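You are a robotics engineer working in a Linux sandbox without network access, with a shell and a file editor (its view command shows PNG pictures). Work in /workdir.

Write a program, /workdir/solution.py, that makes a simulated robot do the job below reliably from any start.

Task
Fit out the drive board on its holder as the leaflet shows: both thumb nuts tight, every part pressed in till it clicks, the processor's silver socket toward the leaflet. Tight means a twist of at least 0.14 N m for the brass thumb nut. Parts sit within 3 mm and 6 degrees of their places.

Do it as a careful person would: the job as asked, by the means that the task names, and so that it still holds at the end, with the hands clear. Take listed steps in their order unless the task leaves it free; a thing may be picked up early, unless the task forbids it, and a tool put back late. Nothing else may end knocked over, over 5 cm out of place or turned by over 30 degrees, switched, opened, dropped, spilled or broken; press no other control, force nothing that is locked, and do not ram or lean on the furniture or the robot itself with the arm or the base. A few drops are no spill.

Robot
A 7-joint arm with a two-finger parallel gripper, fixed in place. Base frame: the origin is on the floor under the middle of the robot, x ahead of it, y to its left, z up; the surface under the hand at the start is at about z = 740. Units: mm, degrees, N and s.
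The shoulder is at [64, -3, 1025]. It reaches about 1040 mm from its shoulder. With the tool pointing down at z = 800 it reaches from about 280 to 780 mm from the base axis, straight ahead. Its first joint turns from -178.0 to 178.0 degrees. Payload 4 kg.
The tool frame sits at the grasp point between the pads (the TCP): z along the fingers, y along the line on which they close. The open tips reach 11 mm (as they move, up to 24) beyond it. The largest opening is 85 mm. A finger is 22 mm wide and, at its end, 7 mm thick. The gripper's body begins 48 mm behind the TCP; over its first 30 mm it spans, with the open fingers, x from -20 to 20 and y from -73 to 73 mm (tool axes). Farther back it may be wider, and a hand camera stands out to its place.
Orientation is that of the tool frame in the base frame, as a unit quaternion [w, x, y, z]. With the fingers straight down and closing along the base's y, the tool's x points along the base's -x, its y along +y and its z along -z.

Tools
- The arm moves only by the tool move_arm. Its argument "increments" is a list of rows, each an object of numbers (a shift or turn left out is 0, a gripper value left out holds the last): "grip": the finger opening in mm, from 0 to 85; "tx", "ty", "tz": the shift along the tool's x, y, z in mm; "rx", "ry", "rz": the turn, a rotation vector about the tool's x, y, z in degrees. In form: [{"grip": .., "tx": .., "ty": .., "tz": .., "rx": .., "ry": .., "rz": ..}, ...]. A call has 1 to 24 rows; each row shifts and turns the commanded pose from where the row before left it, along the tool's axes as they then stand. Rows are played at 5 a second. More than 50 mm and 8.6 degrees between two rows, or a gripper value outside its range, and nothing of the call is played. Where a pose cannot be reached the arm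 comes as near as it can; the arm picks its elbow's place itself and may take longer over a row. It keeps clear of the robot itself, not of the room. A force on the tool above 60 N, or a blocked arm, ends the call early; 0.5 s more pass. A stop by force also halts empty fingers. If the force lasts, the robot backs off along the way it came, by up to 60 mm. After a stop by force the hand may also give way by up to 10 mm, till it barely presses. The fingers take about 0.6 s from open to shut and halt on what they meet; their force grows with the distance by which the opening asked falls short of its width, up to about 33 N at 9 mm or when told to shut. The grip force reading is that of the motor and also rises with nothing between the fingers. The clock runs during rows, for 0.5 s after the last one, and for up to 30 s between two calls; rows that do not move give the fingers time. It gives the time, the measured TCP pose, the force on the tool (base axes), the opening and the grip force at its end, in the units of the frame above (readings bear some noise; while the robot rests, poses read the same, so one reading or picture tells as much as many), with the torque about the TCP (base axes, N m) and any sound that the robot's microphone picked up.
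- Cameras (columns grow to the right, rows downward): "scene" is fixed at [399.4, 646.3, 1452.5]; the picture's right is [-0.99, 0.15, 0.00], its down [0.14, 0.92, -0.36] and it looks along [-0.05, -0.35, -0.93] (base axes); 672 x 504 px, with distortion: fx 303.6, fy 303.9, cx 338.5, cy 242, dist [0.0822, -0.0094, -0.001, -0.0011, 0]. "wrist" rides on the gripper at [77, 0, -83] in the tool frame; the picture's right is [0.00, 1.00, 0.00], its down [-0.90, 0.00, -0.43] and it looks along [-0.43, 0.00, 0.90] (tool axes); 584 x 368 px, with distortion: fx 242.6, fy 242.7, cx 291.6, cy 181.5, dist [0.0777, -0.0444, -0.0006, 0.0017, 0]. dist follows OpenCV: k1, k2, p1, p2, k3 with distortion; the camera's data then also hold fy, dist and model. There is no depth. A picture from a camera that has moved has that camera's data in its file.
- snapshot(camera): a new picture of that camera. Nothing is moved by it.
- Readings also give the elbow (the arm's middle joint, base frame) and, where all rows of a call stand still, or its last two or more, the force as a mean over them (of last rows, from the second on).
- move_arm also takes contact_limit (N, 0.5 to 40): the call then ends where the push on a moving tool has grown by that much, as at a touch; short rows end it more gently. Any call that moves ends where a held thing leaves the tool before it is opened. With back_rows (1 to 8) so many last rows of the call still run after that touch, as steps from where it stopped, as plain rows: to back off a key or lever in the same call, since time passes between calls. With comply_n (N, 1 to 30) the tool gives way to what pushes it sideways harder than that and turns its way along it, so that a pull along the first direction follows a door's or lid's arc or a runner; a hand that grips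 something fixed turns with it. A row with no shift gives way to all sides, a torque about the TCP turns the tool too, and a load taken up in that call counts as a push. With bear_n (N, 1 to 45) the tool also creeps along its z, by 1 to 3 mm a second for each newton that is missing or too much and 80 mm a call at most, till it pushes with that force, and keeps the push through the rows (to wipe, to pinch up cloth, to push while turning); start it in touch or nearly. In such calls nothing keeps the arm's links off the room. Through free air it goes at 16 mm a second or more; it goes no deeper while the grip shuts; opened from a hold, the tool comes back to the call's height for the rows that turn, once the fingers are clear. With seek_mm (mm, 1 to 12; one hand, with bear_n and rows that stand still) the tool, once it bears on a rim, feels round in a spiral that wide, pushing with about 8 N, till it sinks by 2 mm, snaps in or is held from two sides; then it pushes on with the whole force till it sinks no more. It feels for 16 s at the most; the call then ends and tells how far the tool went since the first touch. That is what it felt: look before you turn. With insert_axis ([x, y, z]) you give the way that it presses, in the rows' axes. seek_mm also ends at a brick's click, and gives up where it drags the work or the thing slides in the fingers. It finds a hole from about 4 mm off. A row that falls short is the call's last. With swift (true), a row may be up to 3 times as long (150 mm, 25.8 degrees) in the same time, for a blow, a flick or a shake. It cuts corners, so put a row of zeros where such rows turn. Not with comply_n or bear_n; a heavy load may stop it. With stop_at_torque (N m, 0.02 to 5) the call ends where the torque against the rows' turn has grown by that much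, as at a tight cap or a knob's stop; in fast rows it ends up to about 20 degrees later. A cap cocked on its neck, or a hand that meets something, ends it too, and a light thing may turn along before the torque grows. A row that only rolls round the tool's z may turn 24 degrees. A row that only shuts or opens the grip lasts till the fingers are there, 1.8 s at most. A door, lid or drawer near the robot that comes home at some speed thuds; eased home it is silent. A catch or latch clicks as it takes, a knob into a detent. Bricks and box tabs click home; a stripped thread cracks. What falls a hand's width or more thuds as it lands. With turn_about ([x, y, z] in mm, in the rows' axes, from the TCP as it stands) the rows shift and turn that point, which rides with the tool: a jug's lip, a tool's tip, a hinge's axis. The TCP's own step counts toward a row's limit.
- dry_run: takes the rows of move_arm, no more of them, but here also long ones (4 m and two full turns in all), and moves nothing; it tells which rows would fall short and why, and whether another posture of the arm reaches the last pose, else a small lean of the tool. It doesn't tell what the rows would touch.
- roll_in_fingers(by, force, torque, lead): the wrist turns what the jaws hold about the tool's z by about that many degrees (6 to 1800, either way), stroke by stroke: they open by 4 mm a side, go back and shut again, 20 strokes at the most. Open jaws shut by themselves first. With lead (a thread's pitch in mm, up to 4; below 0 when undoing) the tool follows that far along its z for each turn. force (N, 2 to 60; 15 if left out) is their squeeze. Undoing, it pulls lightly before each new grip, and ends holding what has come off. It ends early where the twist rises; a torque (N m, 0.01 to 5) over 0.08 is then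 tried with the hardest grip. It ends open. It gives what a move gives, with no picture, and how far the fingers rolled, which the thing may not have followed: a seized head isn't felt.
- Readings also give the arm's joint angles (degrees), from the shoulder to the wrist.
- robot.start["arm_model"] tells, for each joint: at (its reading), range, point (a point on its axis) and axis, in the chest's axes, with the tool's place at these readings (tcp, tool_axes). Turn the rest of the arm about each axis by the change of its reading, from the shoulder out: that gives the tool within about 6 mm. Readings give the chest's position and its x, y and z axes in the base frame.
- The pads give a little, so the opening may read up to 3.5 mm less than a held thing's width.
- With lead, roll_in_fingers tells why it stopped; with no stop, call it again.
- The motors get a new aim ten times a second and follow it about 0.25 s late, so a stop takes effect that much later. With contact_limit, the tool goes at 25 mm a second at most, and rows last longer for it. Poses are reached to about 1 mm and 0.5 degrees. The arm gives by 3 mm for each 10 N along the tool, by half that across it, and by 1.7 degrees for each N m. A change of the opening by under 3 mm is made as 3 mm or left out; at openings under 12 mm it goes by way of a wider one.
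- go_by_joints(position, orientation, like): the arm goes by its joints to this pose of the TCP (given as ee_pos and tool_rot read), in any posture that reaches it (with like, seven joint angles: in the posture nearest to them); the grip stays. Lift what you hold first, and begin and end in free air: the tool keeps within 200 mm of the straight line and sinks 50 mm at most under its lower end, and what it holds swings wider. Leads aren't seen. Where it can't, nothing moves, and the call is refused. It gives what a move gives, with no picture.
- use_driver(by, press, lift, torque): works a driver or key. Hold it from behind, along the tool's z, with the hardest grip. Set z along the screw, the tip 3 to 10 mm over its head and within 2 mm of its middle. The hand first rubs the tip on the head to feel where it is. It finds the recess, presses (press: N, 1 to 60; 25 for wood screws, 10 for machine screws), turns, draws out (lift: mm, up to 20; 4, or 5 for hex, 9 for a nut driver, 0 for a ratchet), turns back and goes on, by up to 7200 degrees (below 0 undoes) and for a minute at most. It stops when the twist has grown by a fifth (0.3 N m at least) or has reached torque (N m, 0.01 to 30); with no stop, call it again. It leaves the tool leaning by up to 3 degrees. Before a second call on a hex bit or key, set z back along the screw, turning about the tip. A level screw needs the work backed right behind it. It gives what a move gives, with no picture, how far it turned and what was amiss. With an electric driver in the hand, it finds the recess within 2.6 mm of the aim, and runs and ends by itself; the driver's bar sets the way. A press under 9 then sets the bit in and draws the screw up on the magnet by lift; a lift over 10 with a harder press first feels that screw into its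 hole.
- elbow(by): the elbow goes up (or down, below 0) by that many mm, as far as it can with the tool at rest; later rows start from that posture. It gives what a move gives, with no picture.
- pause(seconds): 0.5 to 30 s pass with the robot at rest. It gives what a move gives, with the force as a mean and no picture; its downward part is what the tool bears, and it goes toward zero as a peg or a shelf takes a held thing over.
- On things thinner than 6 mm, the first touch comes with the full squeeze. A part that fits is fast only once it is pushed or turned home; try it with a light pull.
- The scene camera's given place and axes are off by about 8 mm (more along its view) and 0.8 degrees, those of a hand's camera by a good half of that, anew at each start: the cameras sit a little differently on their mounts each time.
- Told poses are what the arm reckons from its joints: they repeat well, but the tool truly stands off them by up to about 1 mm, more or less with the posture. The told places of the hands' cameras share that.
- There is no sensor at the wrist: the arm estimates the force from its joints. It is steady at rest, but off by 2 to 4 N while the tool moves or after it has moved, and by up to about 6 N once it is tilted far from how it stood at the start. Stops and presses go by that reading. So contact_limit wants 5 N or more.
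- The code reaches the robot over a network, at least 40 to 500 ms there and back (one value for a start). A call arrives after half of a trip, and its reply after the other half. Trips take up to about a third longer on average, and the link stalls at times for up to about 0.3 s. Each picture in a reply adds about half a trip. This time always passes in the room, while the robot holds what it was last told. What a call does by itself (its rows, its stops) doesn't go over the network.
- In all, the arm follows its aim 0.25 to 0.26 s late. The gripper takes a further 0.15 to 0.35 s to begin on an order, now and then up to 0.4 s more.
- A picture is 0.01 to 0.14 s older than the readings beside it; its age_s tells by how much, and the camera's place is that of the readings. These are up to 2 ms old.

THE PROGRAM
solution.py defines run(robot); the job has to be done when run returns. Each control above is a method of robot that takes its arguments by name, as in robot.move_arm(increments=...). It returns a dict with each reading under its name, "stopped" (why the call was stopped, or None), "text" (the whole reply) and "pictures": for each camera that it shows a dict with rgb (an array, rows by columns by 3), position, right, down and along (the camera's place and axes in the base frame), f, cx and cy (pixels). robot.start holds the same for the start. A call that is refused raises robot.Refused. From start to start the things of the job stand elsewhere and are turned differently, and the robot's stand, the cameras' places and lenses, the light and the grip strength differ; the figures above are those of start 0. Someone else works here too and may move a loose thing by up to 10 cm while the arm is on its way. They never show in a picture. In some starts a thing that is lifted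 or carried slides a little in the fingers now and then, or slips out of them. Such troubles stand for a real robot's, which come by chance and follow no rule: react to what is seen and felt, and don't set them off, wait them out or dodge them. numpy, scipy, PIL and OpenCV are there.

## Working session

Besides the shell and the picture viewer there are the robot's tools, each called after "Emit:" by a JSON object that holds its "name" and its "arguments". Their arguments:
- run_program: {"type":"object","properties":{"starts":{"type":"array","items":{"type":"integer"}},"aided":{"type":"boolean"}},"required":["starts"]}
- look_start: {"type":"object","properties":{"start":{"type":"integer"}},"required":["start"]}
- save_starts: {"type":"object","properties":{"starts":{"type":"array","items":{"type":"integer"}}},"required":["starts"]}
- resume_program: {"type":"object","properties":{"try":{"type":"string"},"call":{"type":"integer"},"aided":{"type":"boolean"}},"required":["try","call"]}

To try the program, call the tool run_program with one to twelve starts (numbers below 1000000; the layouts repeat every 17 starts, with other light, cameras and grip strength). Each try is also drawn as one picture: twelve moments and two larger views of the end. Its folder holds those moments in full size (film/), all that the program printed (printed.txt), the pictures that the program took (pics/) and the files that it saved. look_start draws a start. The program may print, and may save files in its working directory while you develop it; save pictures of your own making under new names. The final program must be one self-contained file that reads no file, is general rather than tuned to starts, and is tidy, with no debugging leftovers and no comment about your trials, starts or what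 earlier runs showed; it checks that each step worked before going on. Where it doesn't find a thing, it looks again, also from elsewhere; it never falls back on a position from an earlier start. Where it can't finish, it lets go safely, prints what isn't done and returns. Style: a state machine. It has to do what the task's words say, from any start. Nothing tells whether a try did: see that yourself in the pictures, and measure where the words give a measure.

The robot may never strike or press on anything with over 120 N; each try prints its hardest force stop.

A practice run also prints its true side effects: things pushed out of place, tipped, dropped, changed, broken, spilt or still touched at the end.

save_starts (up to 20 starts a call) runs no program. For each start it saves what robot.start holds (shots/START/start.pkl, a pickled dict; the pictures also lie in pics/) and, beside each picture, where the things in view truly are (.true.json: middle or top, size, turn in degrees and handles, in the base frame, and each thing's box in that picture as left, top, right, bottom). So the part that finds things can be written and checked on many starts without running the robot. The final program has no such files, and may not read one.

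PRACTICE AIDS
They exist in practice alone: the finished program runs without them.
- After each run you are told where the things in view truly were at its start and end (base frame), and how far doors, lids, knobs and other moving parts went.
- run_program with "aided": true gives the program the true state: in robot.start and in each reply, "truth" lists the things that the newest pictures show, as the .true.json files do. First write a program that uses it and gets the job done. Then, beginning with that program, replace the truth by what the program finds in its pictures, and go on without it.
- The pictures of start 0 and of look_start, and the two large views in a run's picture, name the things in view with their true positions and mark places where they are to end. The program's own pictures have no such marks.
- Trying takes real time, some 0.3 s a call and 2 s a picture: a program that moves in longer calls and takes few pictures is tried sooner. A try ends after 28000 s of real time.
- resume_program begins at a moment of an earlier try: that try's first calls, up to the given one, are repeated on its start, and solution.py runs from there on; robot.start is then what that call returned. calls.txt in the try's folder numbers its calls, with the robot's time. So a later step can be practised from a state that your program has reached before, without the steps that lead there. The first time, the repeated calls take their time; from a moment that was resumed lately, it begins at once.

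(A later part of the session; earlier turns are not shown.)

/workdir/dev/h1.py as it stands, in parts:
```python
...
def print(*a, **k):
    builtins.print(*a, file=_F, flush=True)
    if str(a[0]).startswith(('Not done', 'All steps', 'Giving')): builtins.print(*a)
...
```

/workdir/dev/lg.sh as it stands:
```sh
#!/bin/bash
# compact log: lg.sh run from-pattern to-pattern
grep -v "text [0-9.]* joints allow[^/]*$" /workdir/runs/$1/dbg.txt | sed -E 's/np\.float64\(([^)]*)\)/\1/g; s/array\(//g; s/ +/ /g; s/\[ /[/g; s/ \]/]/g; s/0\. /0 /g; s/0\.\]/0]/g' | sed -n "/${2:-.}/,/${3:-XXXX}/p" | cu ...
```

Emit:
{"name": "run_program", "arguments": {"starts": [75,76,77,78,79,80,81,82,83,84,85,86], "aided": true}}

```text
start 75: the program ran to its end; ended at 2155 s after 881 calls; force stops 0; side effects: none; picture: runs/049_start75/film.png
truly, at the start (base frame, mm): green drive board middle [530.0, 345.0, 754.0], turned -40.0 degrees; brass thumb nut middle [672.0, 322.0, 747.0], turned -98.0 degrees; brass thumb nut middle [648.0, -93.0, 747.0], turned -34.0 degrees; blue processor module middle [476.0, -54.0, 747.0], turned -1.0 degrees; red motor driver middle [526.0, -50.0, 747.0], turned -11.0 degrees; purple motor driver middle [409.0, 90.0, 747.0], turned 67.0 degrees; white motor driver middle [359.0, -96.0, 747.0], turned -120.0 degrees; orange relay middle [677.0, 82.0, 748.0], turned -124.0 degrees; round buzzer middle [562.0, -190.0, 749.0], turned -167.0 degrees; yellow fuse middle [603.0, -173.0, 742.0], turned -145.0 degrees; green terminal block middle [741.0, -88.0, 746.0], turned 56.0 degrees; green terminal block middle [367.0, -26.0, 746.0], turned 51.0 degrees; grey speed knob middle [418.0, 142.0, 748.0], turned 65.0 degrees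; grey fuse stand middle [690.0, 20.0, 744.0], turned -90.0 degrees; board leaflet middle [882.0, 105.0, 873.0], turned -91.0 degrees
truly, at the end (base frame, mm): green drive board middle [569.0, 95.0, 772.0], turned -90.0 degrees; brass thumb nut middle [621.0, 19.0, 767.0], turned -6.0 degrees; brass thumb nut middle [519.0, 171.0, 767.0], turned -141.0 degrees; blue processor module middle [572.0, 161.0, 769.0], turned -90.0 degrees; red motor driver middle [607.0, 140.0, 773.0], turned 90.0 degrees; purple motor driver middle [607.0, 100.0, 773.0], turned 90.0 degrees; white motor driver middle [607.0, 60.0, 773.0], turned 91.0 degrees; orange relay middle [568.0, 53.0, 773.0], turned -90.0 degrees; round buzzer middle [569.0, 125.0, 771.0], turned 91.0 degrees; yellow fuse middle [568.0, 23.0, 771.0], turned -90.0 degrees; green terminal block middle [525.0, 91.0, 773.0], turned 90.0 degrees; green terminal block middle [525.0, 127.0, 773.0], turned -90.0 degrees; grey speed knob middle [527.0, 53.0, 775.0], turned 110.0 degrees
truly, parts that move: flat brown box lid flap turns from 90 (shut) to 0 (open) degrees: 0 at the start, 0 to 0 on the way, 0 at the end; flat brown box right lid wing turns from 90 (shut) to 0 (open) degrees: 0 at the start, 0 to 0 on the way, 0 at the end; flat brown box lid turns from 90 (shut) to 0 (open) degrees: 0 at the start, 0 to 0 on the way, 0 at the end
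All steps are done.

start 76: the program ran to its end; ended at 2199 s after 973 calls; force stops 0; side effects: none; picture: runs/049_start76/film.png
truly, at the start (base frame, mm): green drive board middle [595.0, 414.0, 754.0], turned -22.0 degrees; brass thumb nut middle [731.0, -146.0, 747.0], turned 143.0 degrees; brass thumb nut middle [733.0, 76.0, 747.0], turned -118.0 degrees; blue processor module middle [471.0, -87.0, 747.0], turned 168.0 degrees; red motor driver middle [537.0, -191.0, 747.0], turned 22.0 degrees; purple motor driver middle [459.0, 78.0, 747.0], turned -109.0 degrees; white motor driver middle [720.0, 277.0, 747.0], turned 164.0 degrees; orange relay middle [573.0, 262.0, 748.0], turned 24.0 degrees; round buzzer middle [396.0, -146.0, 749.0], turned 132.0 degrees; yellow fuse middle [574.0, -76.0, 742.0], turned -172.0 degrees; green terminal block middle [530.0, -119.0, 746.0], turned -137.0 degrees; green terminal block middle [627.0, 226.0, 746.0], turned 33.0 degrees; grey speed knob middle [685.0, 207.0, 748.0], turned -126.0 degrees; grey fuse stand middle [690.0, 20.0, 744.0], turned -90.0 degrees
truly, at the end (base frame, mm): green drive board middle [570.0, 95.0, 772.0], turned -90.0 degrees; brass thumb nut middle [519.0, 171.0, 767.0], turned 50.0 degrees; brass thumb nut middle [621.0, 19.0, 767.0], turned 111.0 degrees; blue processor module middle [572.0, 161.0, 769.0], turned -90.0 degrees; red motor driver middle [608.0, 139.0, 773.0], turned 90.0 degrees; purple motor driver middle [608.0, 99.0, 773.0], turned 90.0 degrees; white motor driver middle [607.0, 59.0, 773.0], turned 90.0 degrees; orange relay middle [568.0, 53.0, 773.0], turned -90.0 degrees; round buzzer middle [570.0, 125.0, 771.0], turned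 -90.0 degrees; yellow fuse middle [568.0, 23.0, 771.0], turned -90.0 degrees; green terminal block middle [526.0, 91.0, 773.0], turned 89.0 degrees; green terminal block middle [526.0, 127.0, 773.0], turned -90.0 degrees; grey speed knob middle [527.0, 53.0, 775.0], turned -81.0 degrees
truly, parts that move: flat brown box lid flap turns from 90 (shut) to 0 (open) degrees: 0 at the start, 0 to 0 on the way, 0 at the end; flat brown box right lid wing turns from 90 (shut) to 0 (open) degrees: 0 at the start, 0 to 0 on the way, 0 at the end; flat brown box lid turns from 90 (shut) to 0 (open) degrees: 0 at the start, 0 to 0 on the way, 0 at the end
All steps are done.

start 77: the program ran to its end; ended at 2154 s after 904 calls; force stops 0; side effects: none; picture: runs/049_start77/film.png
truly, at the start (base frame, mm): green drive board middle [555.0, 431.0, 754.0], turned 162.0 degrees; brass thumb nut middle [439.0, 23.0, 747.0], turned -42.0 degrees; brass thumb nut middle [748.0, 204.0, 747.0], turned -116.0 degrees; blue processor module middle [592.0, 23.0, 747.0], turned -96.0 degrees; red motor driver middle [494.0, -12.0, 747.0], turned 96.0 degrees; purple motor driver middle [727.0, -79.0, 747.0], turned 63.0 degrees; white motor driver middle [500.0, 177.0, 747.0], turned 145.0 degrees; orange relay middle [439.0, 252.0, 748.0], turned -156.0 degrees; round buzzer middle [691.0, 42.0, 749.0], turned 11.0 degrees; yellow fuse middle [635.0, -50.0, 742.0], turned 175.0 degrees; green terminal block middle [770.0, 66.0, 746.0], turned -25.0 degrees; green terminal block middle [507.0, 59.0, 746.0], turned -169.0 degrees; grey speed knob middle [774.0, 363.0, 748.0], turned -151.0 degrees; small gripper middle [565.0, -155.0, 801.0], turned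 -90.0 degrees; wooden gripper stand middle [565.0, -155.0, 786.0], turned -90.0 degrees; wrist servo middle [554.0, -245.0, 772.0], turned -90.0 degrees
truly, at the end (base frame, mm): green drive board middle [619.0, 195.0, 772.0], turned -90.0 degrees; brass thumb nut middle [671.0, 119.0, 767.0], turned 155.0 degrees; brass thumb nut middle [569.0, 271.0, 767.0], turned 124.0 degrees; blue processor module middle [622.0, 261.0, 769.0], turned -90.0 degrees; red motor driver middle [657.0, 239.0, 773.0], turned 90.0 degrees; purple motor driver middle [657.0, 199.0, 773.0], turned 91.0 degrees; white motor driver middle [657.0, 159.0, 773.0], turned 91.0 degrees; orange relay middle [618.0, 153.0, 773.0], turned 90.0 degrees; round buzzer middle [619.0, 225.0, 771.0], turned -89.0 degrees; yellow fuse middle [618.0, 123.0, 772.0], turned -91.0 degrees; green terminal block middle [575.0, 227.0, 773.0], turned -90.0 degrees; green terminal block middle [575.0, 191.0, 773.0], turned 90.0 degrees; grey speed knob middle [577.0, 153.0, 775.0], turned 179.0 degrees
truly, parts that move: flat brown box lid flap turns from 90 (shut) to 0 (open) degrees: 0 at the start, 0 to 0 on the way, 0 at the end
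All steps are done.

start 78: the program ran to its end; ended at 2014 s after 831 calls; force stops 0; side effects: none; picture: runs/049_start78/film.png
truly, at the start (base frame, mm): green drive board middle [421.0, 302.0, 754.0], turned -13.0 degrees; brass thumb nut middle [669.0, 384.0, 747.0], turned -47.0 degrees; brass thumb nut middle [521.0, 53.0, 747.0], turned -178.0 degrees; blue processor module middle [662.0, 8.0, 747.0], turned 61.0 degrees; red motor driver middle [755.0, 175.0, 747.0], turned -49.0 degrees; purple motor driver middle [418.0, 105.0, 747.0], turned 111.0 degrees; white motor driver middle [713.0, 229.0, 747.0], turned 7.0 degrees; orange relay middle [511.0, 125.0, 748.0], turned -105.0 degrees; round buzzer middle [622.0, 285.0, 749.0], turned 150.0 degrees; yellow fuse middle [590.0, -96.0, 742.0], turned 8.0 degrees; green terminal block middle [786.0, 259.0, 746.0], turned 66.0 degrees; green terminal block middle [569.0, -8.0, 746.0], turned 90.0 degrees; grey speed knob middle [659.0, 335.0, 748.0], turned 50.0 degrees
truly, at the end (base frame, mm): green drive board middle [619.0, 144.0, 772.0], turned -90.0 degrees; brass thumb nut middle [671.0, 69.0, 767.0], turned 44.0 degrees; brass thumb nut middle [569.0, 221.0, 767.0], turned -160.0 degrees; blue processor module middle [622.0, 210.0, 769.0], turned -90.0 degrees; red motor driver middle [657.0, 188.0, 773.0], turned 90.0 degrees; purple motor driver middle [657.0, 148.0, 773.0], turned 90.0 degrees; white motor driver middle [657.0, 108.0, 773.0], turned 90.0 degrees; orange relay middle [618.0, 102.0, 773.0], turned 90.0 degrees; round buzzer middle [619.0, 174.0, 771.0], turned -89.0 degrees; yellow fuse middle [618.0, 72.0, 771.0], turned -91.0 degrees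; green terminal block middle [575.0, 176.0, 773.0], turned -90.0 degrees; green terminal block middle [575.0, 140.0, 773.0], turned 90.0 degrees; grey speed knob middle [577.0, 102.0, 775.0], turned 95.0 degrees
truly, parts that move: flat brown box lid flap turns from 90 (shut) to 0 (open) degrees: 0 at the start, 0 to 0 on the way, 0 at the end; flat brown box right lid wing turns from 90 (shut) to 0 (open) degrees: 0 at the start, 0 to 0 on the way, 0 at the end
All steps are done.

start 79: the program ran to its end; ended at 1951 s after 830 calls; force stops 0; side effects: none; picture: runs/049_start79/film.png
truly, at the start (base frame, mm): green drive board middle [662.0, 524.0, 754.0], turned 146.0 degrees; brass thumb nut middle [428.0, 385.0, 747.0], turned 8.0 degrees; brass thumb nut middle [435.0, 454.0, 747.0], turned 129.0 degrees; blue processor module middle [381.0, 290.0, 747.0], turned 2.0 degrees; red motor driver middle [454.0, 331.0, 747.0], turned 11.0 degrees; purple motor driver middle [543.0, 60.0, 747.0], turned 61.0 degrees; white motor driver middle [448.0, 56.0, 747.0], turned -74.0 degrees; orange relay middle [751.0, 254.0, 748.0], turned -50.0 degrees; round buzzer middle [632.0, 80.0, 749.0], turned -72.0 degrees; yellow fuse middle [567.0, 140.0, 745.0], turned -51.0 degrees; green terminal block middle [495.0, 54.0, 746.0], turned 166.0 degrees; green terminal block middle [554.0, 14.0, 746.0], turned -114.0 degrees; grey speed knob middle [718.0, 113.0, 748.0], turned -89.0 degrees; grey fuse stand middle [690.0, 170.0, 744.0], turned -90.0 degrees
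truly, at the end (base frame, mm): green drive board middle [569.0, 245.0, 772.0], turned -90.0 degrees; brass thumb nut middle [519.0, 321.0, 767.0], turned -81.0 degrees; brass thumb nut middle [621.0, 169.0, 767.0], turned -135.0 degrees; blue processor module middle [572.0, 311.0, 769.0], turned -90.0 degrees; red motor driver middle [607.0, 289.0, 773.0], turned -90.0 degrees; purple motor driver middle [607.0, 249.0, 773.0], turned 90.0 degrees; white motor driver middle [607.0, 209.0, 773.0], turned 91.0 degrees; orange relay middle [568.0, 203.0, 773.0], turned -90.0 degrees; round buzzer middle [569.0, 275.0, 771.0], turned 89.0 degrees; yellow fuse middle [568.0, 173.0, 772.0], turned -90.0 degrees; green terminal block middle [525.0, 277.0, 773.0], turned 90.0 degrees; green terminal block middle [525.0, 241.0, 773.0], turned 90.0 degrees; grey speed knob middle [527.0, 203.0, 775.0], turned -89.0 degrees; grey fuse stand middle [690.0, 170.0, 744.0], turned -90.0 degrees
truly, parts that move: flat brown box lid flap turns from 90 (shut) to 0 (open) degrees: 0 at the start, 0 to 0 on the way, 0 at the end
All steps are done.

start 80: the program ran to its end; ended at 1432 s after 471 calls; force stops 0; side effects: none; picture: runs/049_start80/film.png
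truly, at the start (base frame, mm): green drive board middle [535.0, 454.0, 754.0], turned -149.0 degrees; brass thumb nut middle [728.0, 368.0, 747.0], turned -94.0 degrees; brass thumb nut middle [494.0, 270.0, 747.0], turned -54.0 degrees; blue processor module middle [443.0, 186.0, 747.0], turned 54.0 degrees; red motor driver middle [661.0, 7.0, 747.0], turned 168.0 degrees; purple motor driver middle [510.0, 146.0, 747.0], turned 139.0 degrees; white motor driver middle [719.0, 274.0, 747.0], turned 155.0 degrees; orange relay middle [543.0, 10.0, 748.0], turned 15.0 degrees; round buzzer middle [724.0, 225.0, 749.0], turned 37.0 degrees; yellow fuse middle [784.0, 302.0, 742.0], turned 147.0 degrees; green terminal block middle [632.0, 68.0, 746.0], turned -98.0 degrees; green terminal block middle [705.0, 70.0, 746.0], turned 176.0 degrees; grey speed knob middle [460.0, -29.0, 748.0], turned -110.0 degrees
truly, at the end (base frame, mm): green drive board middle [619.0, 195.0, 772.0], turned -90.0 degrees; brass thumb nut middle [569.0, 271.0, 767.0], turned 57.0 degrees; brass thumb nut middle [671.0, 119.0, 767.0], turned 41.0 degrees; blue processor module middle [493.0, 267.0, 747.0], turned -142.0 degrees; red motor driver middle [661.0, 7.0, 747.0], turned 168.0 degrees; purple motor driver middle [510.0, 146.0, 747.0], turned 139.0 degrees; white motor driver middle [719.0, 274.0, 747.0], turned 155.0 degrees; orange relay middle [543.0, 10.0, 748.0], turned 15.0 degrees; round buzzer middle [724.0, 225.0, 749.0], turned 37.0 degrees; yellow fuse middle [784.0, 302.0, 742.0], turned 147.0 degrees; green terminal block middle [632.0, 68.0, 746.0], turned -98.0 degrees; green terminal block middle [705.0, 70.0, 746.0], turned 176.0 degrees; grey speed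 knob middle [460.0, -29.0, 748.0], turned -110.0 degrees
truly, parts that move: flat brown box lid flap turns from 90 (shut) to 0 (open) degrees: 0 at the start, 0 to 0 on the way, 0 at the end
Not done: processor, red driver, purple driver, white driver, buzzer, relay, fuse, first terminal block, second terminal block, knob

start 81: the program ran to its end; ended at 2033 s after 781 calls; force stops 0; side effects: none; picture: runs/049_start81/film.png
truly, at the start (base frame, mm): green drive board middle [455.0, 271.0, 754.0], turned 16.0 degrees; brass thumb nut middle [524.0, 150.0, 747.0], turned 100.0 degrees; brass thumb nut middle [690.0, -74.0, 747.0], turned 33.0 degrees; blue processor module middle [634.0, -61.0, 747.0], turned -10.0 degrees; red motor driver middle [772.0, 121.0, 747.0], turned -71.0 degrees; purple motor driver middle [396.0, -44.0, 747.0], turned -154.0 degrees; white motor driver middle [455.0, 35.0, 747.0], turned -163.0 degrees; orange relay middle [534.0, -60.0, 748.0], turned -154.0 degrees; round buzzer middle [471.0, 121.0, 749.0], turned -140.0 degrees; yellow fuse middle [473.0, -113.0, 742.0], turned -175.0 degrees; green terminal block middle [729.0, 104.0, 746.0], turned 16.0 degrees; green terminal block middle [602.0, -189.0, 746.0], turned -117.0 degrees; grey speed knob middle [564.0, -113.0, 748.0], turned -113.0 degrees; small gripper middle [565.0, -255.0, 801.0], turned -90.0 degrees; wooden gripper stand middle [565.0, -255.0, 786.0], turned -90.0 degrees; wrist servo middle [554.0, -345.0, 772.0], turned -90.0 degrees
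truly, at the end (base frame, mm): green drive board middle [619.0, 96.0, 772.0], turned -90.0 degrees; brass thumb nut middle [569.0, 171.0, 767.0], turned 101.0 degrees; brass thumb nut middle [671.0, 19.0, 767.0], turned 85.0 degrees; blue processor module middle [622.0, 162.0, 769.0], turned -90.0 degrees; red motor driver middle [657.0, 140.0, 773.0], turned 91.0 degrees; purple motor driver middle [657.0, 100.0, 773.0], turned 90.0 degrees; white motor driver middle [657.0, 60.0, 773.0], turned 91.0 degrees; orange relay middle [618.0, 54.0, 773.0], turned 90.0 degrees; round buzzer middle [619.0, 126.0, 771.0], turned 92.0 degrees; yellow fuse middle [618.0, 24.0, 771.0], turned -90.0 degrees; green terminal block middle [575.0, 128.0, 773.0], turned -90.0 degrees; green terminal block middle [575.0, 92.0, 773.0], turned 90.0 degrees; grey speed knob middle [577.0, 54.0, 775.0], turned -68.0 degrees
truly, parts that move: flat brown box lid flap turns from 90 (shut) to 0 (open) degrees: 0 at the start, 0 to 0 on the way, 0 at the end; flat brown box right lid wing turns from 90 (shut) to 0 (open) degrees: 0 at the start, 0 to 0 on the way, 0 at the end; flat brown box lid turns from 90 (shut) to 0 (open) degrees: 0 at the start, 0 to 0 on the way, 0 at the end
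All steps are done.

start 82: the program ran to its end; ended at 2586 s after 1006 calls; force stops 0; side effects: none; picture: runs/049_start82/film.png
truly, at the start (base frame, mm): green drive board middle [570.0, 390.0, 754.0], turned 0.0 degrees; brass thumb nut middle [735.0, 327.0, 747.0], turned 7.0 degrees; brass thumb nut middle [649.0, 483.0, 747.0], turned 101.0 degrees; blue processor module middle [510.0, -85.0, 747.0], turned -26.0 degrees; red motor driver middle [673.0, 178.0, 747.0], turned 107.0 degrees; purple motor driver middle [400.0, 112.0, 747.0], turned 152.0 degrees; white motor driver middle [361.0, 161.0, 747.0], turned -164.0 degrees; orange relay middle [716.0, -48.0, 748.0], turned 175.0 degrees; round buzzer middle [556.0, 305.0, 749.0], turned 24.0 degrees; yellow fuse middle [442.0, 241.0, 742.0], turned -61.0 degrees; green terminal block middle [732.0, 239.0, 746.0], turned 71.0 degrees; green terminal block middle [522.0, 34.0, 746.0], turned -43.0 degrees; grey speed knob middle [636.0, 39.0, 748.0], turned -98.0 degrees
truly, at the end (base frame, mm): green drive board middle [569.0, 196.0, 772.0], turned -90.0 degrees; brass thumb nut middle [519.0, 271.0, 767.0], turned -136.0 degrees; brass thumb nut middle [621.0, 119.0, 767.0], turned -61.0 degrees; blue processor module middle [572.0, 262.0, 769.0], turned -90.0 degrees; red motor driver middle [607.0, 240.0, 773.0], turned -89.0 degrees; purple motor driver middle [607.0, 200.0, 773.0], turned -90.0 degrees; white motor driver middle [607.0, 160.0, 773.0], turned -90.0 degrees; orange relay middle [568.0, 154.0, 773.0], turned 90.0 degrees; round buzzer middle [569.0, 226.0, 771.0], turned -91.0 degrees; yellow fuse middle [568.0, 124.0, 771.0], turned -90.0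 degrees; green terminal block middle [525.0, 192.0, 773.0], turned 90.0 degrees; green terminal block middle [525.0, 228.0, 773.0], turned -89.0 degrees; grey speed knob middle [527.0, 154.0, 775.0], turned -83.0 degrees; grey fuse stand middle [690.0, 120.0, 744.0], turned -90.0 degrees
truly, parts that move: flat brown box lid flap turns from 90 (shut) to 0 (open) degrees: 0 at the start, 0 to 0 on the way, 0 at the end
All steps are done.

start 83: the program ran to its end; ended at 2066 s after 818 calls; force stops 0; side effects: none; picture: runs/049_start83/film.png
truly, at the start (base frame, mm): green drive board middle [467.0, 613.0, 754.0], turned -109.0 degrees; brass thumb nut middle [684.0, 214.0, 747.0], turned -158.0 degrees; brass thumb nut middle [639.0, 564.0, 747.0], turned 31.0 degrees; blue processor module middle [517.0, 166.0, 747.0], turned -165.0 degrees; red motor driver middle [410.0, 266.0, 747.0], turned -126.0 degrees; purple motor driver middle [394.0, 180.0, 747.0], turned 164.0 degrees; white motor driver middle [666.0, 268.0, 747.0], turned -86.0 degrees; orange relay middle [413.0, 439.0, 748.0], turned -79.0 degrees; round buzzer middle [488.0, 234.0, 749.0], turned -58.0 degrees; yellow fuse middle [425.0, 328.0, 742.0], turned -179.0 degrees; green terminal block middle [417.0, 382.0, 746.0], turned -162.0 degrees; green terminal block middle [711.0, 150.0, 746.0], turned 94.0 degrees; grey speed knob middle [635.0, 190.0, 748.0], turned -160.0 degrees
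truly, at the end (base frame, mm): green drive board middle [570.0, 395.0, 772.0], turned -90.0 degrees; brass thumb nut middle [519.0, 471.0, 767.0], turned 99.0 degrees; brass thumb nut middle [621.0, 319.0, 767.0], turned 109.0 degrees; blue processor module middle [572.0, 461.0, 770.0], turned -90.0 degrees; red motor driver middle [608.0, 439.0, 773.0], turned 90.0 degrees; purple motor driver middle [608.0, 399.0, 773.0], turned -90.0 degrees; white motor driver middle [608.0, 359.0, 773.0], turned -90.0 degrees; orange relay middle [569.0, 353.0, 773.0], turned -90.0 degrees; round buzzer middle [570.0, 425.0, 771.0], turned -90.0 degrees; yellow fuse middle [568.0, 323.0, 771.0], turned -90.0 degrees; green terminal block middle [526.0, 427.0, 773.0], turned 90.0 degrees; green terminal block middle [526.0, 391.0, 773.0], turned -90.0 degrees; grey speed knob middle [528.0, 353.0, 775.0], turned -85.0 degrees; small gripper middle [515.0, 45.0, 801.0], turned -90.0 degrees; wooden gripper stand middle [515.0, 45.0, 786.0], turned -90.0 degrees; grey fuse stand middle [690.0, 320.0, 744.0], turned -90.0 degrees
All steps are done.

start 84: the program ran to its end; ended at 1858 s after 845 calls; force stops 0; side effects: none; picture: runs/049_start84/film.png
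truly, at the start (base frame, mm): green drive board middle [490.0, 375.0, 754.0], turned 55.0 degrees; brass thumb nut middle [498.0, -90.0, 747.0], turned -107.0 degrees; brass thumb nut middle [468.0, 193.0, 747.0], turned -84.0 degrees; blue processor module middle [772.0, 5.0, 747.0], turned -102.0 degrees; red motor driver middle [546.0, 20.0, 747.0], turned -133.0 degrees; purple motor driver middle [667.0, -1.0, 747.0], turned 131.0 degrees; white motor driver middle [685.0, 369.0, 747.0], turned -55.0 degrees; orange relay middle [667.0, -89.0, 748.0], turned 149.0 degrees; round buzzer middle [742.0, -125.0, 749.0], turned 13.0 degrees; yellow fuse middle [755.0, 218.0, 742.0], turned -70.0 degrees; green terminal block middle [747.0, 146.0, 746.0], turned 83.0 degrees; green terminal block middle [580.0, -99.0, 746.0], turned -126.0 degrees; grey speed knob middle [594.0, -24.0, 748.0], turned -143.0 degrees
truly, at the end (base frame, mm): green drive board middle [619.0, 146.0, 772.0], turned -90.0 degrees; brass thumb nut middle [569.0, 221.0, 767.0], turned -75.0 degrees; brass thumb nut middle [671.0, 69.0, 767.0], turned 98.0 degrees; blue processor module middle [622.0, 212.0, 769.0], turned -90.0 degrees; red motor driver middle [658.0, 189.0, 773.0], turned 90.0 degrees; purple motor driver middle [657.0, 149.0, 773.0], turned 90.0 degrees; white motor driver middle [657.0, 109.0, 773.0], turned 90.0 degrees; orange relay middle [618.0, 104.0, 773.0], turned 90.0 degrees; round buzzer middle [620.0, 176.0, 771.0], turned -89.0 degrees; yellow fuse middle [618.0, 74.0, 771.0], turned -90.0 degrees; green terminal block middle [576.0, 178.0, 773.0], turned -90.0 degrees; green terminal block middle [575.0, 142.0, 773.0], turned 90.0 degrees; grey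 speed knob middle [577.0, 104.0, 775.0], turned -98.0 degrees
truly, parts that move: flat brown box lid flap turns from 90 (shut) to 0 (open) degrees: 0 at the start, 0 to 0 on the way, 0 at the end; flat brown box right lid wing turns from 90 (shut) to 0 (open) degrees: 0 at the start, 0 to 0 on the way, 0 at the end
All steps are done.

start 85: the program ran to its end; ended at 1983 s after 836 calls; force stops 0; side effects: none; picture: runs/049_start85/film.png
truly, at the start (base frame, mm): green drive board middle [566.0, 505.0, 754.0], turned -119.0 degrees; brass thumb nut middle [700.0, 376.0, 747.0], turned 135.0 degrees; brass thumb nut middle [422.0, 102.0, 747.0], turned -146.0 degrees; blue processor module middle [446.0, 322.0, 747.0], turned -7.0 degrees; red motor driver middle [600.0, -82.0, 747.0], turned 89.0 degrees; purple motor driver middle [343.0, 4.0, 747.0], turned 10.0 degrees; white motor driver middle [767.0, -50.0, 747.0], turned 148.0 degrees; orange relay middle [435.0, 178.0, 748.0], turned 92.0 degrees; round buzzer middle [645.0, 256.0, 749.0], turned 141.0 degrees; yellow fuse middle [604.0, 44.0, 742.0], turned 67.0 degrees; green terminal block middle [579.0, 333.0, 746.0], turned -114.0 degrees; green terminal block middle [521.0, 21.0, 746.0], turned 51.0 degrees; grey speed knob middle [639.0, -82.0, 748.0], turned 28.0 degrees
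truly, at the end (base frame, mm): green drive board middle [569.0, 195.0, 772.0], turned -90.0 degrees; brass thumb nut middle [621.0, 119.0, 767.0], turned -144.0 degrees; brass thumb nut middle [519.0, 271.0, 767.0], turned 125.0 degrees; blue processor module middle [572.0, 261.0, 769.0], turned -90.0 degrees; red motor driver middle [607.0, 239.0, 773.0], turned 90.0 degrees; purple motor driver middle [607.0, 199.0, 773.0], turned 90.0 degrees; white motor driver middle [607.0, 159.0, 773.0], turned 90.0 degrees; orange relay middle [568.0, 153.0, 773.0], turned -90.0 degrees; round buzzer middle [569.0, 225.0, 771.0], turned -88.0 degrees; yellow fuse middle [568.0, 123.0, 772.0], turned -91.0 degrees; green terminal block middle [525.0, 191.0, 773.0], turned -90.0 degrees; green terminal block middle [525.0, 227.0, 773.0], turned -90.0 degrees; grey speed knob middle [527.0, 153.0, 775.0], turned -78.0 degrees; grey fuse stand middle [690.0, 120.0, 744.0], turned -90.0 degrees
truly, parts that move: flat brown box lid flap turns from 90 (shut) to 0 (open) degrees: 0 at the start, 0 to 0 on the way, 0 at the end
All steps are done.

start 86: the program ran to its end; ended at 1985 s after 811 calls; force stops 0; side effects: none; picture: runs/049_start86/film.png
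truly, at the start (base frame, mm): green drive board middle [473.0, 274.0, 754.0], turned -99.0 degrees; brass thumb nut middle [841.0, 382.0, 747.0], turned -128.0 degrees; brass thumb nut middle [658.0, 385.0, 747.0], turned -125.0 degrees; blue processor module middle [470.0, 136.0, 747.0], turned 13.0 degrees; red motor driver middle [750.0, 195.0, 747.0], turned -116.0 degrees; purple motor driver middle [842.0, 111.0, 747.0], turned 4.0 degrees; white motor driver middle [707.0, -83.0, 747.0], turned -45.0 degrees; orange relay middle [465.0, 67.0, 748.0], turned 35.0 degrees; round buzzer middle [500.0, 17.0, 749.0], turned 98.0 degrees; yellow fuse middle [815.0, 193.0, 742.0], turned -98.0 degrees; green terminal block middle [675.0, 35.0, 746.0], turned -142.0 degrees; green terminal block middle [634.0, -95.0, 746.0], turned -120.0 degrees; grey speed knob middle [554.0, 151.0, 748.0], turned 62.0 degrees; small gripper middle [615.0, -155.0, 801.0], turned -90.0 degrees; wooden gripper stand middle [615.0, -155.0, 786.0], turned -90.0 degrees; wrist servo middle [604.0, -245.0, 772.0], turned -90.0 degrees
truly, at the end (base frame, mm): green drive board middle [669.0, 195.0, 772.0], turned -90.0 degrees; brass thumb nut middle [721.0, 119.0, 767.0], turned 20.0 degrees; brass thumb nut middle [619.0, 271.0, 767.0], turned 148.0 degrees; blue processor module middle [672.0, 261.0, 769.0], turned -90.0 degrees; red motor driver middle [707.0, 239.0, 773.0], turned 90.0 degrees; purple motor driver middle [707.0, 199.0, 773.0], turned 90.0 degrees; white motor driver middle [707.0, 159.0, 773.0], turned 91.0 degrees; orange relay middle [668.0, 153.0, 773.0], turned -90.0 degrees; round buzzer middle [669.0, 225.0, 771.0], turned 89.0 degrees; yellow fuse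 middle [668.0, 123.0, 772.0], turned -91.0 degrees; green terminal block middle [625.0, 227.0, 773.0], turned -90.0 degrees; green terminal block middle [625.0, 191.0, 773.0], turned 90.0 degrees; grey speed knob middle [627.0, 153.0, 775.0], turned 106.0 degrees
truly, parts that move: flat brown box lid flap turns from 90 (shut) to 0 (open) degrees: 0 at the start, 0 to 0 on the way, 0 at the end
All steps are done.
```

```bash
cd /workdir/dev; for s in 75 76 77 78 79 80 81 82 83 84 85 86; do echo "== $s: $(grep -c POSTURE ../runs/049_start$s/dbg.txt) post; $(grep elbows ../runs/049_start$s/dbg.txt); $(grep -c 'out of reach' ../runs/049_start$s/dbg.txt) oor; $(grep 'end t' ../runs/049_start$s/dbg.txt)"; grep "Interrupted" ../runs/049_start$s/dbg.txt | sed 's/row [0-9]*//' | sort | uniq -c | cut -c1-90; done;  W=170 ./lg.sh 049_start80 "Fitted: second thumb" | head -60
```

```text
== 75: 7 post; elbows 83 [26.5  17.2   0.22] [63.1  53.4   1.81]; 0 oor; end t 2154.9 cpu 148
== 76: 10 post; elbows 83 [26.2  16.7   0.22] [82.7  82.7   1.68]; 0 oor; end t 2198.9 cpu 169
      1 Interrupted: stopped in : the held thing left the tool; the commanded pose is now 
== 77: 12 post; elbows 77 [25.8  17.    0.17] [53.3  43.8   1.36]; 0 oor; end t 2153.9 cpu 163
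      1 Interrupted: stopped in : the held thing left the tool; the commanded pose is now 
      1 Interrupted: the fingers did not close on the board
== 78: 4 post; elbows 76 [24.1  16.7   0.22] [62.7  62.7   1.19]; 0 oor; end t 2014.0 cpu 179
      1 Interrupted: the white driver has slid in the fingers
== 79: 5 post; elbows 66 [31.15 16.55  0.22] [60.   48.6   1.15]; 0 oor; end t 1951.4 cpu 157
      1 Interrupted: stopped in : the held thing left the tool; the commanded pose is now 
      1 Interrupted: the purple driver has slid in the fingers
== 80: 12 post; elbows 45 [33.7  16.3   0.22] [58.3  43.9   0.99]; 0 oor; end t 1432.0 cpu 235
     10 Interrupted: the fingers did not close on the processor
== 81: 0 post; elbows 68 [23.65 15.7   0.28] [64.  29.3  1.4]; 0 oor; end t 2032.8 cpu 152
== 82: 15 post; elbows 94 [26.4  15.85  0.22] [66.8  66.8   1.24]; 0 oor; end t 2585.4 cpu 263
      3 Interrupted: stopped in : the held thing left the tool; the commanded pose is now 
== 83: 0 post; elbows 83 [23.6  15.8   0.32] [57.3  41.6   1.17]; 0 oor; end t 2065.5 cpu 164
== 84: 4 post; elbows 62 [26.1  16.95  0.22] [66.1  66.1   1.08]; 0 oor; end t 1858.1 cpu 145
      1 Interrupted: stopped in : the held thing left the tool; the commanded pose is now 
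      1 Interrupted: the second terminal block has slid in the fingers
== 85: 12 post; elbows 75 [26.5  15.8   0.24] [61.9 57.8  1. ]; 0 oor; end t 1983.5 cpu 182
== 86: 0 post; elbows 83 [23.9  16.6   0.22] [56.5 37.6  1.1]; 0 oor; end t 1985.4 cpu 167
Fitted: second thumb nut
 POSTURE 841.2 [504.81 194.94 853.31] [67.8 33.3 43.8 128.4 38.3 -4.9 -74.1] [36. 29. 0 127. 105. 20 -137.]
 v46 want processor at [444.01 185.81]: ('processor', 0.42, 'up', [0., 0., 1.]))
[852] plan processor: FIT c2 w17.8 lean -0>0 from [444.36 185.63] to [622.41 260.65]
 v47 refit ([-0.19, 0.14, 0 , 0 , 0 , -0.07]), 'err [0.55 -0.01 0] yaw 54.0 tilt 0') flaw 0.55
Interrupted: the fingers did not close on the processor
[878 v48] recover processor
 POSTURE 893.9 [506.68 195.47 853.63] [65.8 32.6 40.9 127.9 19. -3.6 -54.3] [36. 29. 0 127. 103. 20 -135.]
 v48 stray (1.59, [6.6 , 5.34, 22.99]), 'tilt', 72, 'err [182.73 2.04 35.59] yaw 54.0 tilt 0') 10s
 v51 want processor at [444.01 186.5]: ('processor', 0.46, 'up', [0., 0., 1.]))
[914] plan processor: FIT c4 w17.8 lean -0>-0 from [444.63 186.06] to [622.41 260.65]
 v52 refit ([-0.17, 0.08, 0 , 0 , 0 , 0.08]), 'err [0.87 0.39 0] yaw 54.0 tilt 0') flaw 0.53
Interrupted: the fingers did not close on the processor
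[938 v53] recover processor
 POSTURE 949.1 [506.14 195.01 852.71] [68. 33.7 43.9 128.4 33.8 -5.2 -70.2] [36. 29. 0 127. 106. 21. -138.]
 v53 stray (1.45, [9.01, -2.92, 19.19]), 'tilt', 77, 'err [175.47 -0.36 31.79] yaw 55.0 tilt 0') 10s
 v56 want processor at [443.61 186.88]: ('processor', 0.46, 'up', [0., 0., 1.]))
[970] plan processor: FIT c17 w17.8 lean -0>0 from [444.44 186.22] to [622.41 260.65]
 v57 refit ([-0.18, 0.02, 0 , 0 , 0 , 0.19]), 'err [1.73 0.5 0] yaw 55.0 tilt 0') flaw 0.58
Interrupted: the fingers did not close on the processor
[995 v58] recover processor
 POSTURE 1011.6 [505.96 195.26 853.02] [66.3 32.8 41.3 128. 20.7 -3.7 -56.5] [36. 29. 0 127. 104. 21. -135.]
 v58 stray (1.39, [3.71, -2.08, 18.26]), 'tilt', 30, 'err [175.31 4.94 30.86] yaw 54.0 tilt 0') 9s
 v61 want processor at [443.55 186.53]: ('processor', 0.48, 'up', [0., 0., 1.]))
[1031] plan processor: FIT c19 w17.8 lean -0>-0 from [444.47 186.11] to [622.41 260.65]
 v62 refit ([-0 , 0.02, 0 , 0 , 0 , 0.08]), 'err [0.86 0.54 0] yaw 54.0 tilt 0') flaw 0.57
Interrupted: the fingers did not close on the processor
[1055 v63] recover processor
 POSTURE 1065.3 [506.65 195.78 853.68] [67.1 33.1 42.9 128.2 33.4 -4.7 -69.] [36. 29. 0 127. 105. 20 -137.]
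 v63 stray (1.47, [7.72, -5.9 , 21.18]), 'tilt', 77, 'err [171.49 -0.08 33.78] yaw 55.0 tilt 0') 11s
 v66 want processor at [444.24 187.44]: ('processor', 0.46, 'up', [0., 0., 1.]))
[1086] plan processor: FIT c31 w17.8 lean -0>0 from [445.06 186.85] to [622.41 260.65]
 v67 refit ([-0.14, 0.05, 0 , 0 , 0 , -0.33]), 'err [1.35 0.19 0] yaw 55.0 tilt 0') flaw 0.56
Interrupted: the fingers did not close on the processor
[1116 v68] recover processor
 POSTURE 1133.0 [506.36 195.48 853.73] [65.7 32.5 40.8 128. 19.8 -3.8 -55.3] [36. 29. 0 127. 104. 20 -136.]
 v68 stray (1.68, [8.66, 5.13, 25.84]), 'tilt', 73, 'err [182.53 -1.01 38.44] yaw 54.0 tilt 0') 11s
 v71 want processor at [444.22 187.15]: ('processor', 0.45, 'up', [0., 0., 1.]))
[1154] plan processor: FIT c34 w17.8 lean -0>-0 from [444.97 186.63] to [622.41 260.65]
 v72 refit ([0.04, -0.12, 0 , 0 , 0 , 0.02]), 'err [1.51 0.03 0] yaw 54.0 tilt 0') flaw 0.56
Interrupted: the fingers did not close on the processor
[1184 v73] recover processor
 POSTURE 1194.9 [506.67 195.04 853.42] [67.6 33.4 43.6 128.4 33.9 -5.3 -69.6] [36. 29. 0 127. 106. 21. -138.]
 v73 stray (1.61, [3.91, -2.98, 18.62]), 'tilt', 81, 'err [174.42 2.73 31.22] yaw 53.0 tilt 0') 12s
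 v76 want processor at [444.71 187.74]: ('processor', 0.49, 'up', [0., 0., 1.]))
[1218] plan processor: FIT c46 w17.8 lean -0>0 from [445.44 187.39] to [622.41 260.65]
 v77 refit ([-0.05, 0.34, 0 , 0 , 0 , -0.32]), 'err [1.56 -0.01 0] yaw 53.0 tilt 0') flaw 0.54
Interrupted: the fingers did not close on the processor
[1246 v78] recover processor
 POSTURE 1262.8 [506.85 195.53 853.2] [65.6 32.6 40.8 128. 19.7 -4. -54.9] [36. 29. 0 127. 105. 20 -136.]
 v78 stray (1.25, [9.51, 3.02, 20.72]), 'tilt', 35, 'err [180.41 -1.86 33.32] yaw 53.0 tilt 0') 11s
 v81 want processor at [443.86 187.6]: ('processor', 0.48, 'up', [0., 0., 1.]))
[1284] plan processor: FIT c49 w17.8 lean -0>-0 from [444.75 187.02] to [622.41 260.65]
 v82 refit ([0.08, -0.09, 0 , 0 , 0 , -0.08]), 'err [1.29 0.47 0] yaw 53.0 tilt 0') flaw 0.5
Interrupted: the fingers did not close on the processor
[1308 v83] recover processor
 POSTURE 1319.3 [506.09 195.13 852.87] [67.5 33.4 43.2 128.2 33.1 -4.7 -68.9] [36. 29. 0 127. 105. 21. -137.]
 v83 stray (1.67, [7.35, -7.26, 21.11]), 'tilt', 77, 'err [169.14 -0.7 33.71] yaw 53.0 tilt 0') 11s
 v86 want processor at [444.92 188.83]: ('processor', 0.49, 'up', [0., 0., 1.]))
[1341] plan processor: FIT c61 w17.8 lean -0>0 from [445.7 188.29] to [622.41 260.65]
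```

```bash
cd /workdir/runs/049_start80; ls | grep -v "^v[0-9]" ; awk '$0 ~ /t=? ?8[67][0-9]\./ || $0 ~ / 8[67][0-9]\.[0-9]/' calls.txt | cut -c1-260 | head -24; grep -n "grip" ../../dev/src/50_parts.py; grep -A6 "^PROCESSOR" ../../dev/src/50_parts.py; W=170 ../../dev/lg.sh 049_start80 | grep "gripped\|table"
```

```text
calls.txt
dbg.txt
film
film.png
log.pkl
pics
printed.txt
solution.py
253 863.7 s move_arm
254 865.6 s elbow
255 865.8 s snapshot
256 867.9 s move_arm
257 869.0 s elbow
258 870.8 s move_arm
259 871.8 s move_arm
260 872.8 s move_arm
261 873.8 s move_arm
262 874.7 s move_arm
263 876.1 s move_arm
264 877.5 s move_arm
265 878.9 s move_arm
266 879.9 s move_arm
PROCESSOR = Shape([box("blue", 17.8, 42.7, (2.5, 4)), box("steel", 11, (-13.3, 5), (4, 7.2)),
                   box("steel", 7.7, (13.9, 22.8), (4, 7.4)), box("steel", 3.5, (-19.3, -16.1), (4, 5))]
                  + headers(7.62, 38) + [box("pin", (side * 7.3, side * 7.9), 36, (-6.6, 0)) for side in (-1, 1)])

 gripped 15.7 22 [0 0.31 -0.09 0.03 -0 0]
 gripped 21.3 21 [0 0.26 0.19 -0.15 0 0]
 gripped 21.3 21 [1.5 -0 -0.12 0 -0.26 0]
 gripped 21.3 20 [0.84 -0 -0.05 0 0.11 -0]
```

```bash
cd /workdir; cat > solution.py <<'E'
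def run(robot):
    print(robot.start['text'][:600])
    r=robot.snapshot(camera='wrist')
    print([t for t in r['truth'] if 'processor' in t['name']])
    for g in (13.8,0,0):
        r=robot.move_arm(increments=[{'grip':g}])
        print(r['t'],r['gripper_width'],r['grip_force'],r['force'],r['stopped'],r['ee_pos'])
    r=robot.snapshot(camera='wrist')
    print([t for t in r['truth'] if 'processor' in t['name']])
E
```

```text
(no output)
```

Emit:
{"name": "resume_program", "arguments": {"try": "049_start80", "call": 262, "aided": true}}

```text
start 80: the program ran to its end; ended at 880 s after 5 calls; force stops 0; side effects: db cpu is still touched; picture: runs/050_start80/film.png
truly, at the start (base frame, mm): green drive board middle [535.0, 454.0, 754.0], turned -149.0 degrees; brass thumb nut middle [728.0, 368.0, 747.0], turned -94.0 degrees; brass thumb nut middle [494.0, 270.0, 747.0], turned -54.0 degrees; blue processor module middle [443.0, 186.0, 747.0], turned 54.0 degrees; red motor driver middle [661.0, 7.0, 747.0], turned 168.0 degrees; purple motor driver middle [510.0, 146.0, 747.0], turned 139.0 degrees; white motor driver middle [719.0, 274.0, 747.0], turned 155.0 degrees; orange relay middle [543.0, 10.0, 748.0], turned 15.0 degrees; round buzzer middle [724.0, 225.0, 749.0], turned 37.0 degrees; yellow fuse middle [784.0, 302.0, 742.0], turned 147.0 degrees; green terminal block middle [632.0, 68.0, 746.0], turned -98.0 degrees; green terminal block middle [705.0, 70.0, 746.0], turned 176.0 degrees; grey speed knob middle [460.0, -29.0, 748.0], turned -110.0 degrees
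truly, at the end (base frame, mm): green drive board middle [619.0, 195.0, 772.0], turned -90.0 degrees; brass thumb nut middle [569.0, 271.0, 767.0], turned 57.0 degrees; brass thumb nut middle [671.0, 119.0, 767.0], turned 41.0 degrees; blue processor module middle [443.0, 186.0, 747.0], turned 54.0 degrees; red motor driver middle [661.0, 7.0, 747.0], turned 168.0 degrees; purple motor driver middle [510.0, 146.0, 747.0], turned 139.0 degrees; white motor driver middle [719.0, 274.0, 747.0], turned 155.0 degrees; orange relay middle [543.0, 10.0, 748.0], turned 15.0 degrees; round buzzer middle [724.0, 225.0, 749.0], turned 37.0 degrees; yellow fuse middle [784.0, 302.0, 742.0], turned 147.0 degrees; green terminal block middle [632.0, 68.0, 746.0], turned -98.0 degrees; green terminal block middle [705.0, 70.0, 746.0], turned 176.0 degrees; grey speed knob middle [460.0, -29.0, 748.0], turned -110.0 degrees; grey fuse stand middle [740.0, 120.0, 744.0], turned -90.0 degrees; wooden gripper stand middle [565.0, -155.0, 786.0], turned -90.0 degrees; small gripper middle [565.0, -155.0, 801.0], turned -90.0 degrees
truly, parts that move: flat brown box lid flap turns from 90 (shut) to 0 (open) degrees: 0 at the start, 0 to 0 on the way, 0 at the end
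t: 874.7
ee_pos: [443.9, 185.4, 775.0]
tool_rot: [-0.001, 0.307, 0.952, 0.001]
force: [-1.1, -1.6, -0.6]
torque: [0.09, -0.03, -0.09]
gripper_width: 26.3
grip_force: 0.1
joint angles: [15.4, 40.0, -14.6, 109.6, 17.2, 32.5, 102.9]
elbow: [320.9, 66.0, 1347.9]
joints allow a turn about the tool's z of: [350.0, -120.0]
chest position: [-0.1, -0.0, 1025.0]
chest axes: [[1.0, 0.0, 0.0], [0.0, 1.0, 0.0], [0.0, 0.0, 1.0]]
[{'name': 'blue processor module', 'centre': [443.0, 186.0, 747.0], 'size': [18.0, 44.0, 14.0], 'yaw': 54.0, 'tilt': 0, 'foot_top_z': [740.0, 755.0]}]
876.5 13.2 0.1 [-0.4, -2.8, 0.3] None [444.2, 185.2, 775.0]
878.4 11.2 20.4 [-0.2, -2.2, -0.4] None [444.2, 185.1, 775.1]
879.4 11.2 20.9 [-0.2, -2.2, -0.5] None [444.2, 185.1, 775.1]
[{'name': 'blue processor module', 'centre': [443.0, 186.0, 747.0], 'size': [18.0, 44.0, 14.0], 'yaw': 54.0, 'tilt': 0, 'foot_top_z': [740.0, 755.0]}]
```

```bash
cd /workdir/dev; W=170 ./lg.sh 049_start80 | head -60 | grep -v "^ roll\|heard"; cat src/55_view.py | head -50
```

```text
[8 v0] survey board
[49 v9] measure_holder board
 holder [621.16 195.06 740.18] [9.58 1.92 -11.91]
[140] plan board: FIT c0 w16 lean -1>-0 from [536.87 454.03] to [621.16 195.06]
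 v22 refit ([0.18, 0.14, 1.23, -0.37, -0.32, 0.01]), 'err [1.76 -0.16 0.1] yaw -149.0 tilt 0') flaw 0
 gripped 15.7 22 [0 0.31 -0.09 0.03 -0 0]
 v23 align share 0.82 [0.33 1.66 0.16 -0.28 -0.05 -0.07] 15.7 err [1.4 -0.03 0.75] yaw -90.0 tilt 0
 insert 5 0 at [0.3 -0 10.1] F [3.8 -1.7 1.5] w 15.7
 insert 5 2 at [0.2 -1. 8.] F [3.3 -2.3 -0.6] w 16.0
 lay_board 6 0 at [0.4 -0.5 0.3] F [4. -0.3 4.9] w 15.7
Fitted: board
 POSTURE 191.6 [505.28 196.31 852.39] [67.8 33.5 43.6 128.2 36.8 -4.9 -73.1] [36. 29. 0 127. 105. 21. -137.]
 v28 want thumb nut at [729.32 367.56]: ('thumb nut', 0.08, 'up', [0., 0., 1.]))
[213] plan first thumb nut: put c1 w20.7 lean -10>-10 from [729.28 367.57] to [660 360]
 v30 refit ([0.09, 0.03, 0 , 0 , 0 , 0]), 'err [1.21 -0.36 0.03] yaw -94.0 tilt 0') flaw 0.08
 gripped 21.3 21 [0 0.26 0.19 -0.15 0 0]
 v31 want thumb nut at [660.07 359.63]: ('thumb nut', 0.1, 'up', [0., 0., 1.]))
[238] plan first thumb nut: FIT c-4 w21 lean -0>-0 from [659.88 359.57] to [569.65 271.09]
 v32 refit ([-0.15, 0.03, 0 , 0 , 0 , 0]), 'err [0.92 -0.58 0.03] yaw -94.0 tilt 0') flaw 0.09
 v33 slide 1.8 tilt 1
 gripped 21.3 21 [1.5 -0 -0.12 0 -0.26 0]
 v34 slide -0.2 tilt 1
 v34 align share 0.70 [-0.19 -0.25 -0.08 -0 0.01 0.07] 21.3 err [1.67 0.23 0.49] yaw 86.0 tilt 0
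 insert 5 0 at [-0.2 -0.1 10.8] F [0.8 -3. 4.3] w 21.3
 insert 5 2 at [-2.1 -0.2 10.8] F [-2.4 -3.7 4.3] w 21.3
 insert 7 2.5 at [0.7 -1.9 7.7] F [3.7 -1.7 1.3] w 21.3
 leave_on_stud 6 0 at [1.2 -1.7 4.8] F [3.8 -1.8 3.4] w 21.3
Fitted: first thumb nut
 POSTURE 562.4 [504.47 196.06 852.55] [67.7 33.3 43.3 128.1 38.6 -4.4 -74.8] [36. 29. 0 127. 104. 20 -136.]
 v38 want thumb nut at [787.25 300.01]: ('fuse', 0.51, 'up', [-1., 0., 0]))
 v39 want thumb nut at [494.79 269.8]: ('thumb nut', 0.19, 'up', [0., 0., 1.]))
[579] plan second thumb nut: FIT c-4 w21 lean -0>-0 from [494.81 270.1] to [671.2 119.15]
 v40 refit ([0.12, -0.09, 0 , 0 , 0 , 0]), 'err [0.93 0.01 0.03] yaw -54.0 tilt 0') flaw 0.11
 v41 slide 1.1 tilt 1
 gripped 21.3 20 [0.84 -0 -0.05 0 0.11 -0]
 v42 slide 0.1 tilt 3
 v42 align share 0.82 [0.54 0.13 -0.1 -0.02 -0.01 0.03] 21.3 err [0.96 -0.56 0.43] yaw 66.0 tilt 0
 insert 5 0 at [-0.9 0.8 8.1] F [-0.2 -1.2 0.2] w 21.3
 leave_on_stud 6 0 at [-0.7 1.4 4.7] F [1.3 0.6 5.] w 21.3
Fitted: second thumb nut
 POSTURE 841.2 [504.81 194.94 853.31] [67.8 33.3 43.8 128.4 38.3 -4.9 -74.1] [36. 29. 0 127. 105. 20 -137.]
 v46 want processor at [444.01 185.81]: ('processor', 0.42, 'up', [0., 0., 1.]))
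[852] plan processor: FIT c2 w17.8 lean -0>0 from [444.36 185.63] to [622.41 260.65]
 v47 refit ([-0.19, 0.14, 0 , 0 , 0 , -0.07]), 'err [0.55 -0.01 0] yaw 54.0 tilt 0') flaw 0.55
Interrupted: the fingers did not close on the processor
[878 v48] recover processor
 POSTURE 893.9 [506.68 195.47 853.63] [65.8 32.6 40.9 127.9 19. -3.6 -54.3] [36. 29. 0 127. 103. 20 -135.]
 v48 stray (1.59, [6.6 , 5.34, 22.99]), 'tilt', 72, 'err [182.73 2.04 35.59] yaw 54.0 tilt 0') 10s
# ---------------------------------------------------------------------------
# The wrist camera
# ---------------------------------------------------------------------------

TOLD_MOUNT = shift(76.8, 0, -83.3) @ turn(Y, -25.5) @ turn(Z, 90)


class Optics:
    """What is known of the wrist camera: its lens, its place on the hand and its blur."""

    def __init__(self, picture):
        self.lens, self.mount, self.blur = Lens(picture), TOLD_MOUNT, 0.7


class View:
    """A wrist picture, scaled so that the table is white, and the pose of the hand that took it."""

    def __init__(self, picture, optics):
        camera = shift(picture["position"])
        axes = np.array([picture["right"], picture["down"], picture["along"]], float).T
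        camera[:3, :3] = Rotation.from_matrix(axes).as_matrix()
        self.hand, self.optics, self.lens = camera @ inverse(TOLD_MOUNT), optics, optics.lens
        image = picture["rgb"].astype(np.float32)
        samples = image[:FREE_ROWS:3, ::3].reshape(-1, 3)
        light = samples.mean(1)
        plain = (light > 0.6 * np.percentile(light, 95)) & (np.ptp(samples, axis=1) < 0.3 * light)
        self.image = image / np.median(samples[plain] if plain.any() else samples, axis=0)
        self.ratio, self.busy = self.against_table()

    @property
    def camera(self):
        return self.hand @ self.optics.mount

    def sight(self, bodies=()):
        return Sight(self.image, self.lens, inverse(self.camera), self.optics.blur, bodies)

    def pixels(self, points):
        return self.lens.project(carry(inverse(self.camera), points))

    def shows(self, point, margin=0):
        column, row = self.pixels(point)
        return margin < column < self.lens.width - margin and margin < row < FREE_ROWS - margin

    def points(self, pixels, height):
        """Where the rays through these pixels meet the level plane at that height."""
        rays, origin = self.lens.rays(pixels) @ self.camera[:3, :3].T, self.camera[:3, 3]
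        return origin + rays * (height - origin[2]) / np.minimum(rays[:, 2:], -0.05)

    def silhouette(self, bodies):
        """The pixels that these bodies cover."""
```

Emit:
{"name": "save_starts", "arguments": {"starts": [80,75,76,77,78,79,81,82,83,84,85,86]}}

```text
shots/80: start.pkl, pics/000_scene.true.json, pics/000_wrist.true.json
shots/75: start.pkl, pics/000_scene.true.json, pics/000_wrist.true.json
shots/76: start.pkl, pics/000_scene.true.json, pics/000_wrist.true.json
shots/77: start.pkl, pics/000_scene.true.json, pics/000_wrist.true.json
shots/78: start.pkl, pics/000_scene.true.json, pics/000_wrist.true.json
shots/79: start.pkl, pics/000_scene.true.json, pics/000_wrist.true.json
shots/81: start.pkl, pics/000_scene.true.json, pics/000_wrist.true.json
shots/82: start.pkl, pics/000_scene.true.json, pics/000_wrist.true.json
shots/83: start.pkl, pics/000_scene.true.json, pics/000_wrist.true.json
shots/84: start.pkl, pics/000_scene.true.json, pics/000_wrist.true.json
shots/85: start.pkl, pics/000_scene.true.json, pics/000_wrist.true.json
shots/86: start.pkl, pics/000_scene.true.json, pics/000_wrist.true.json
```

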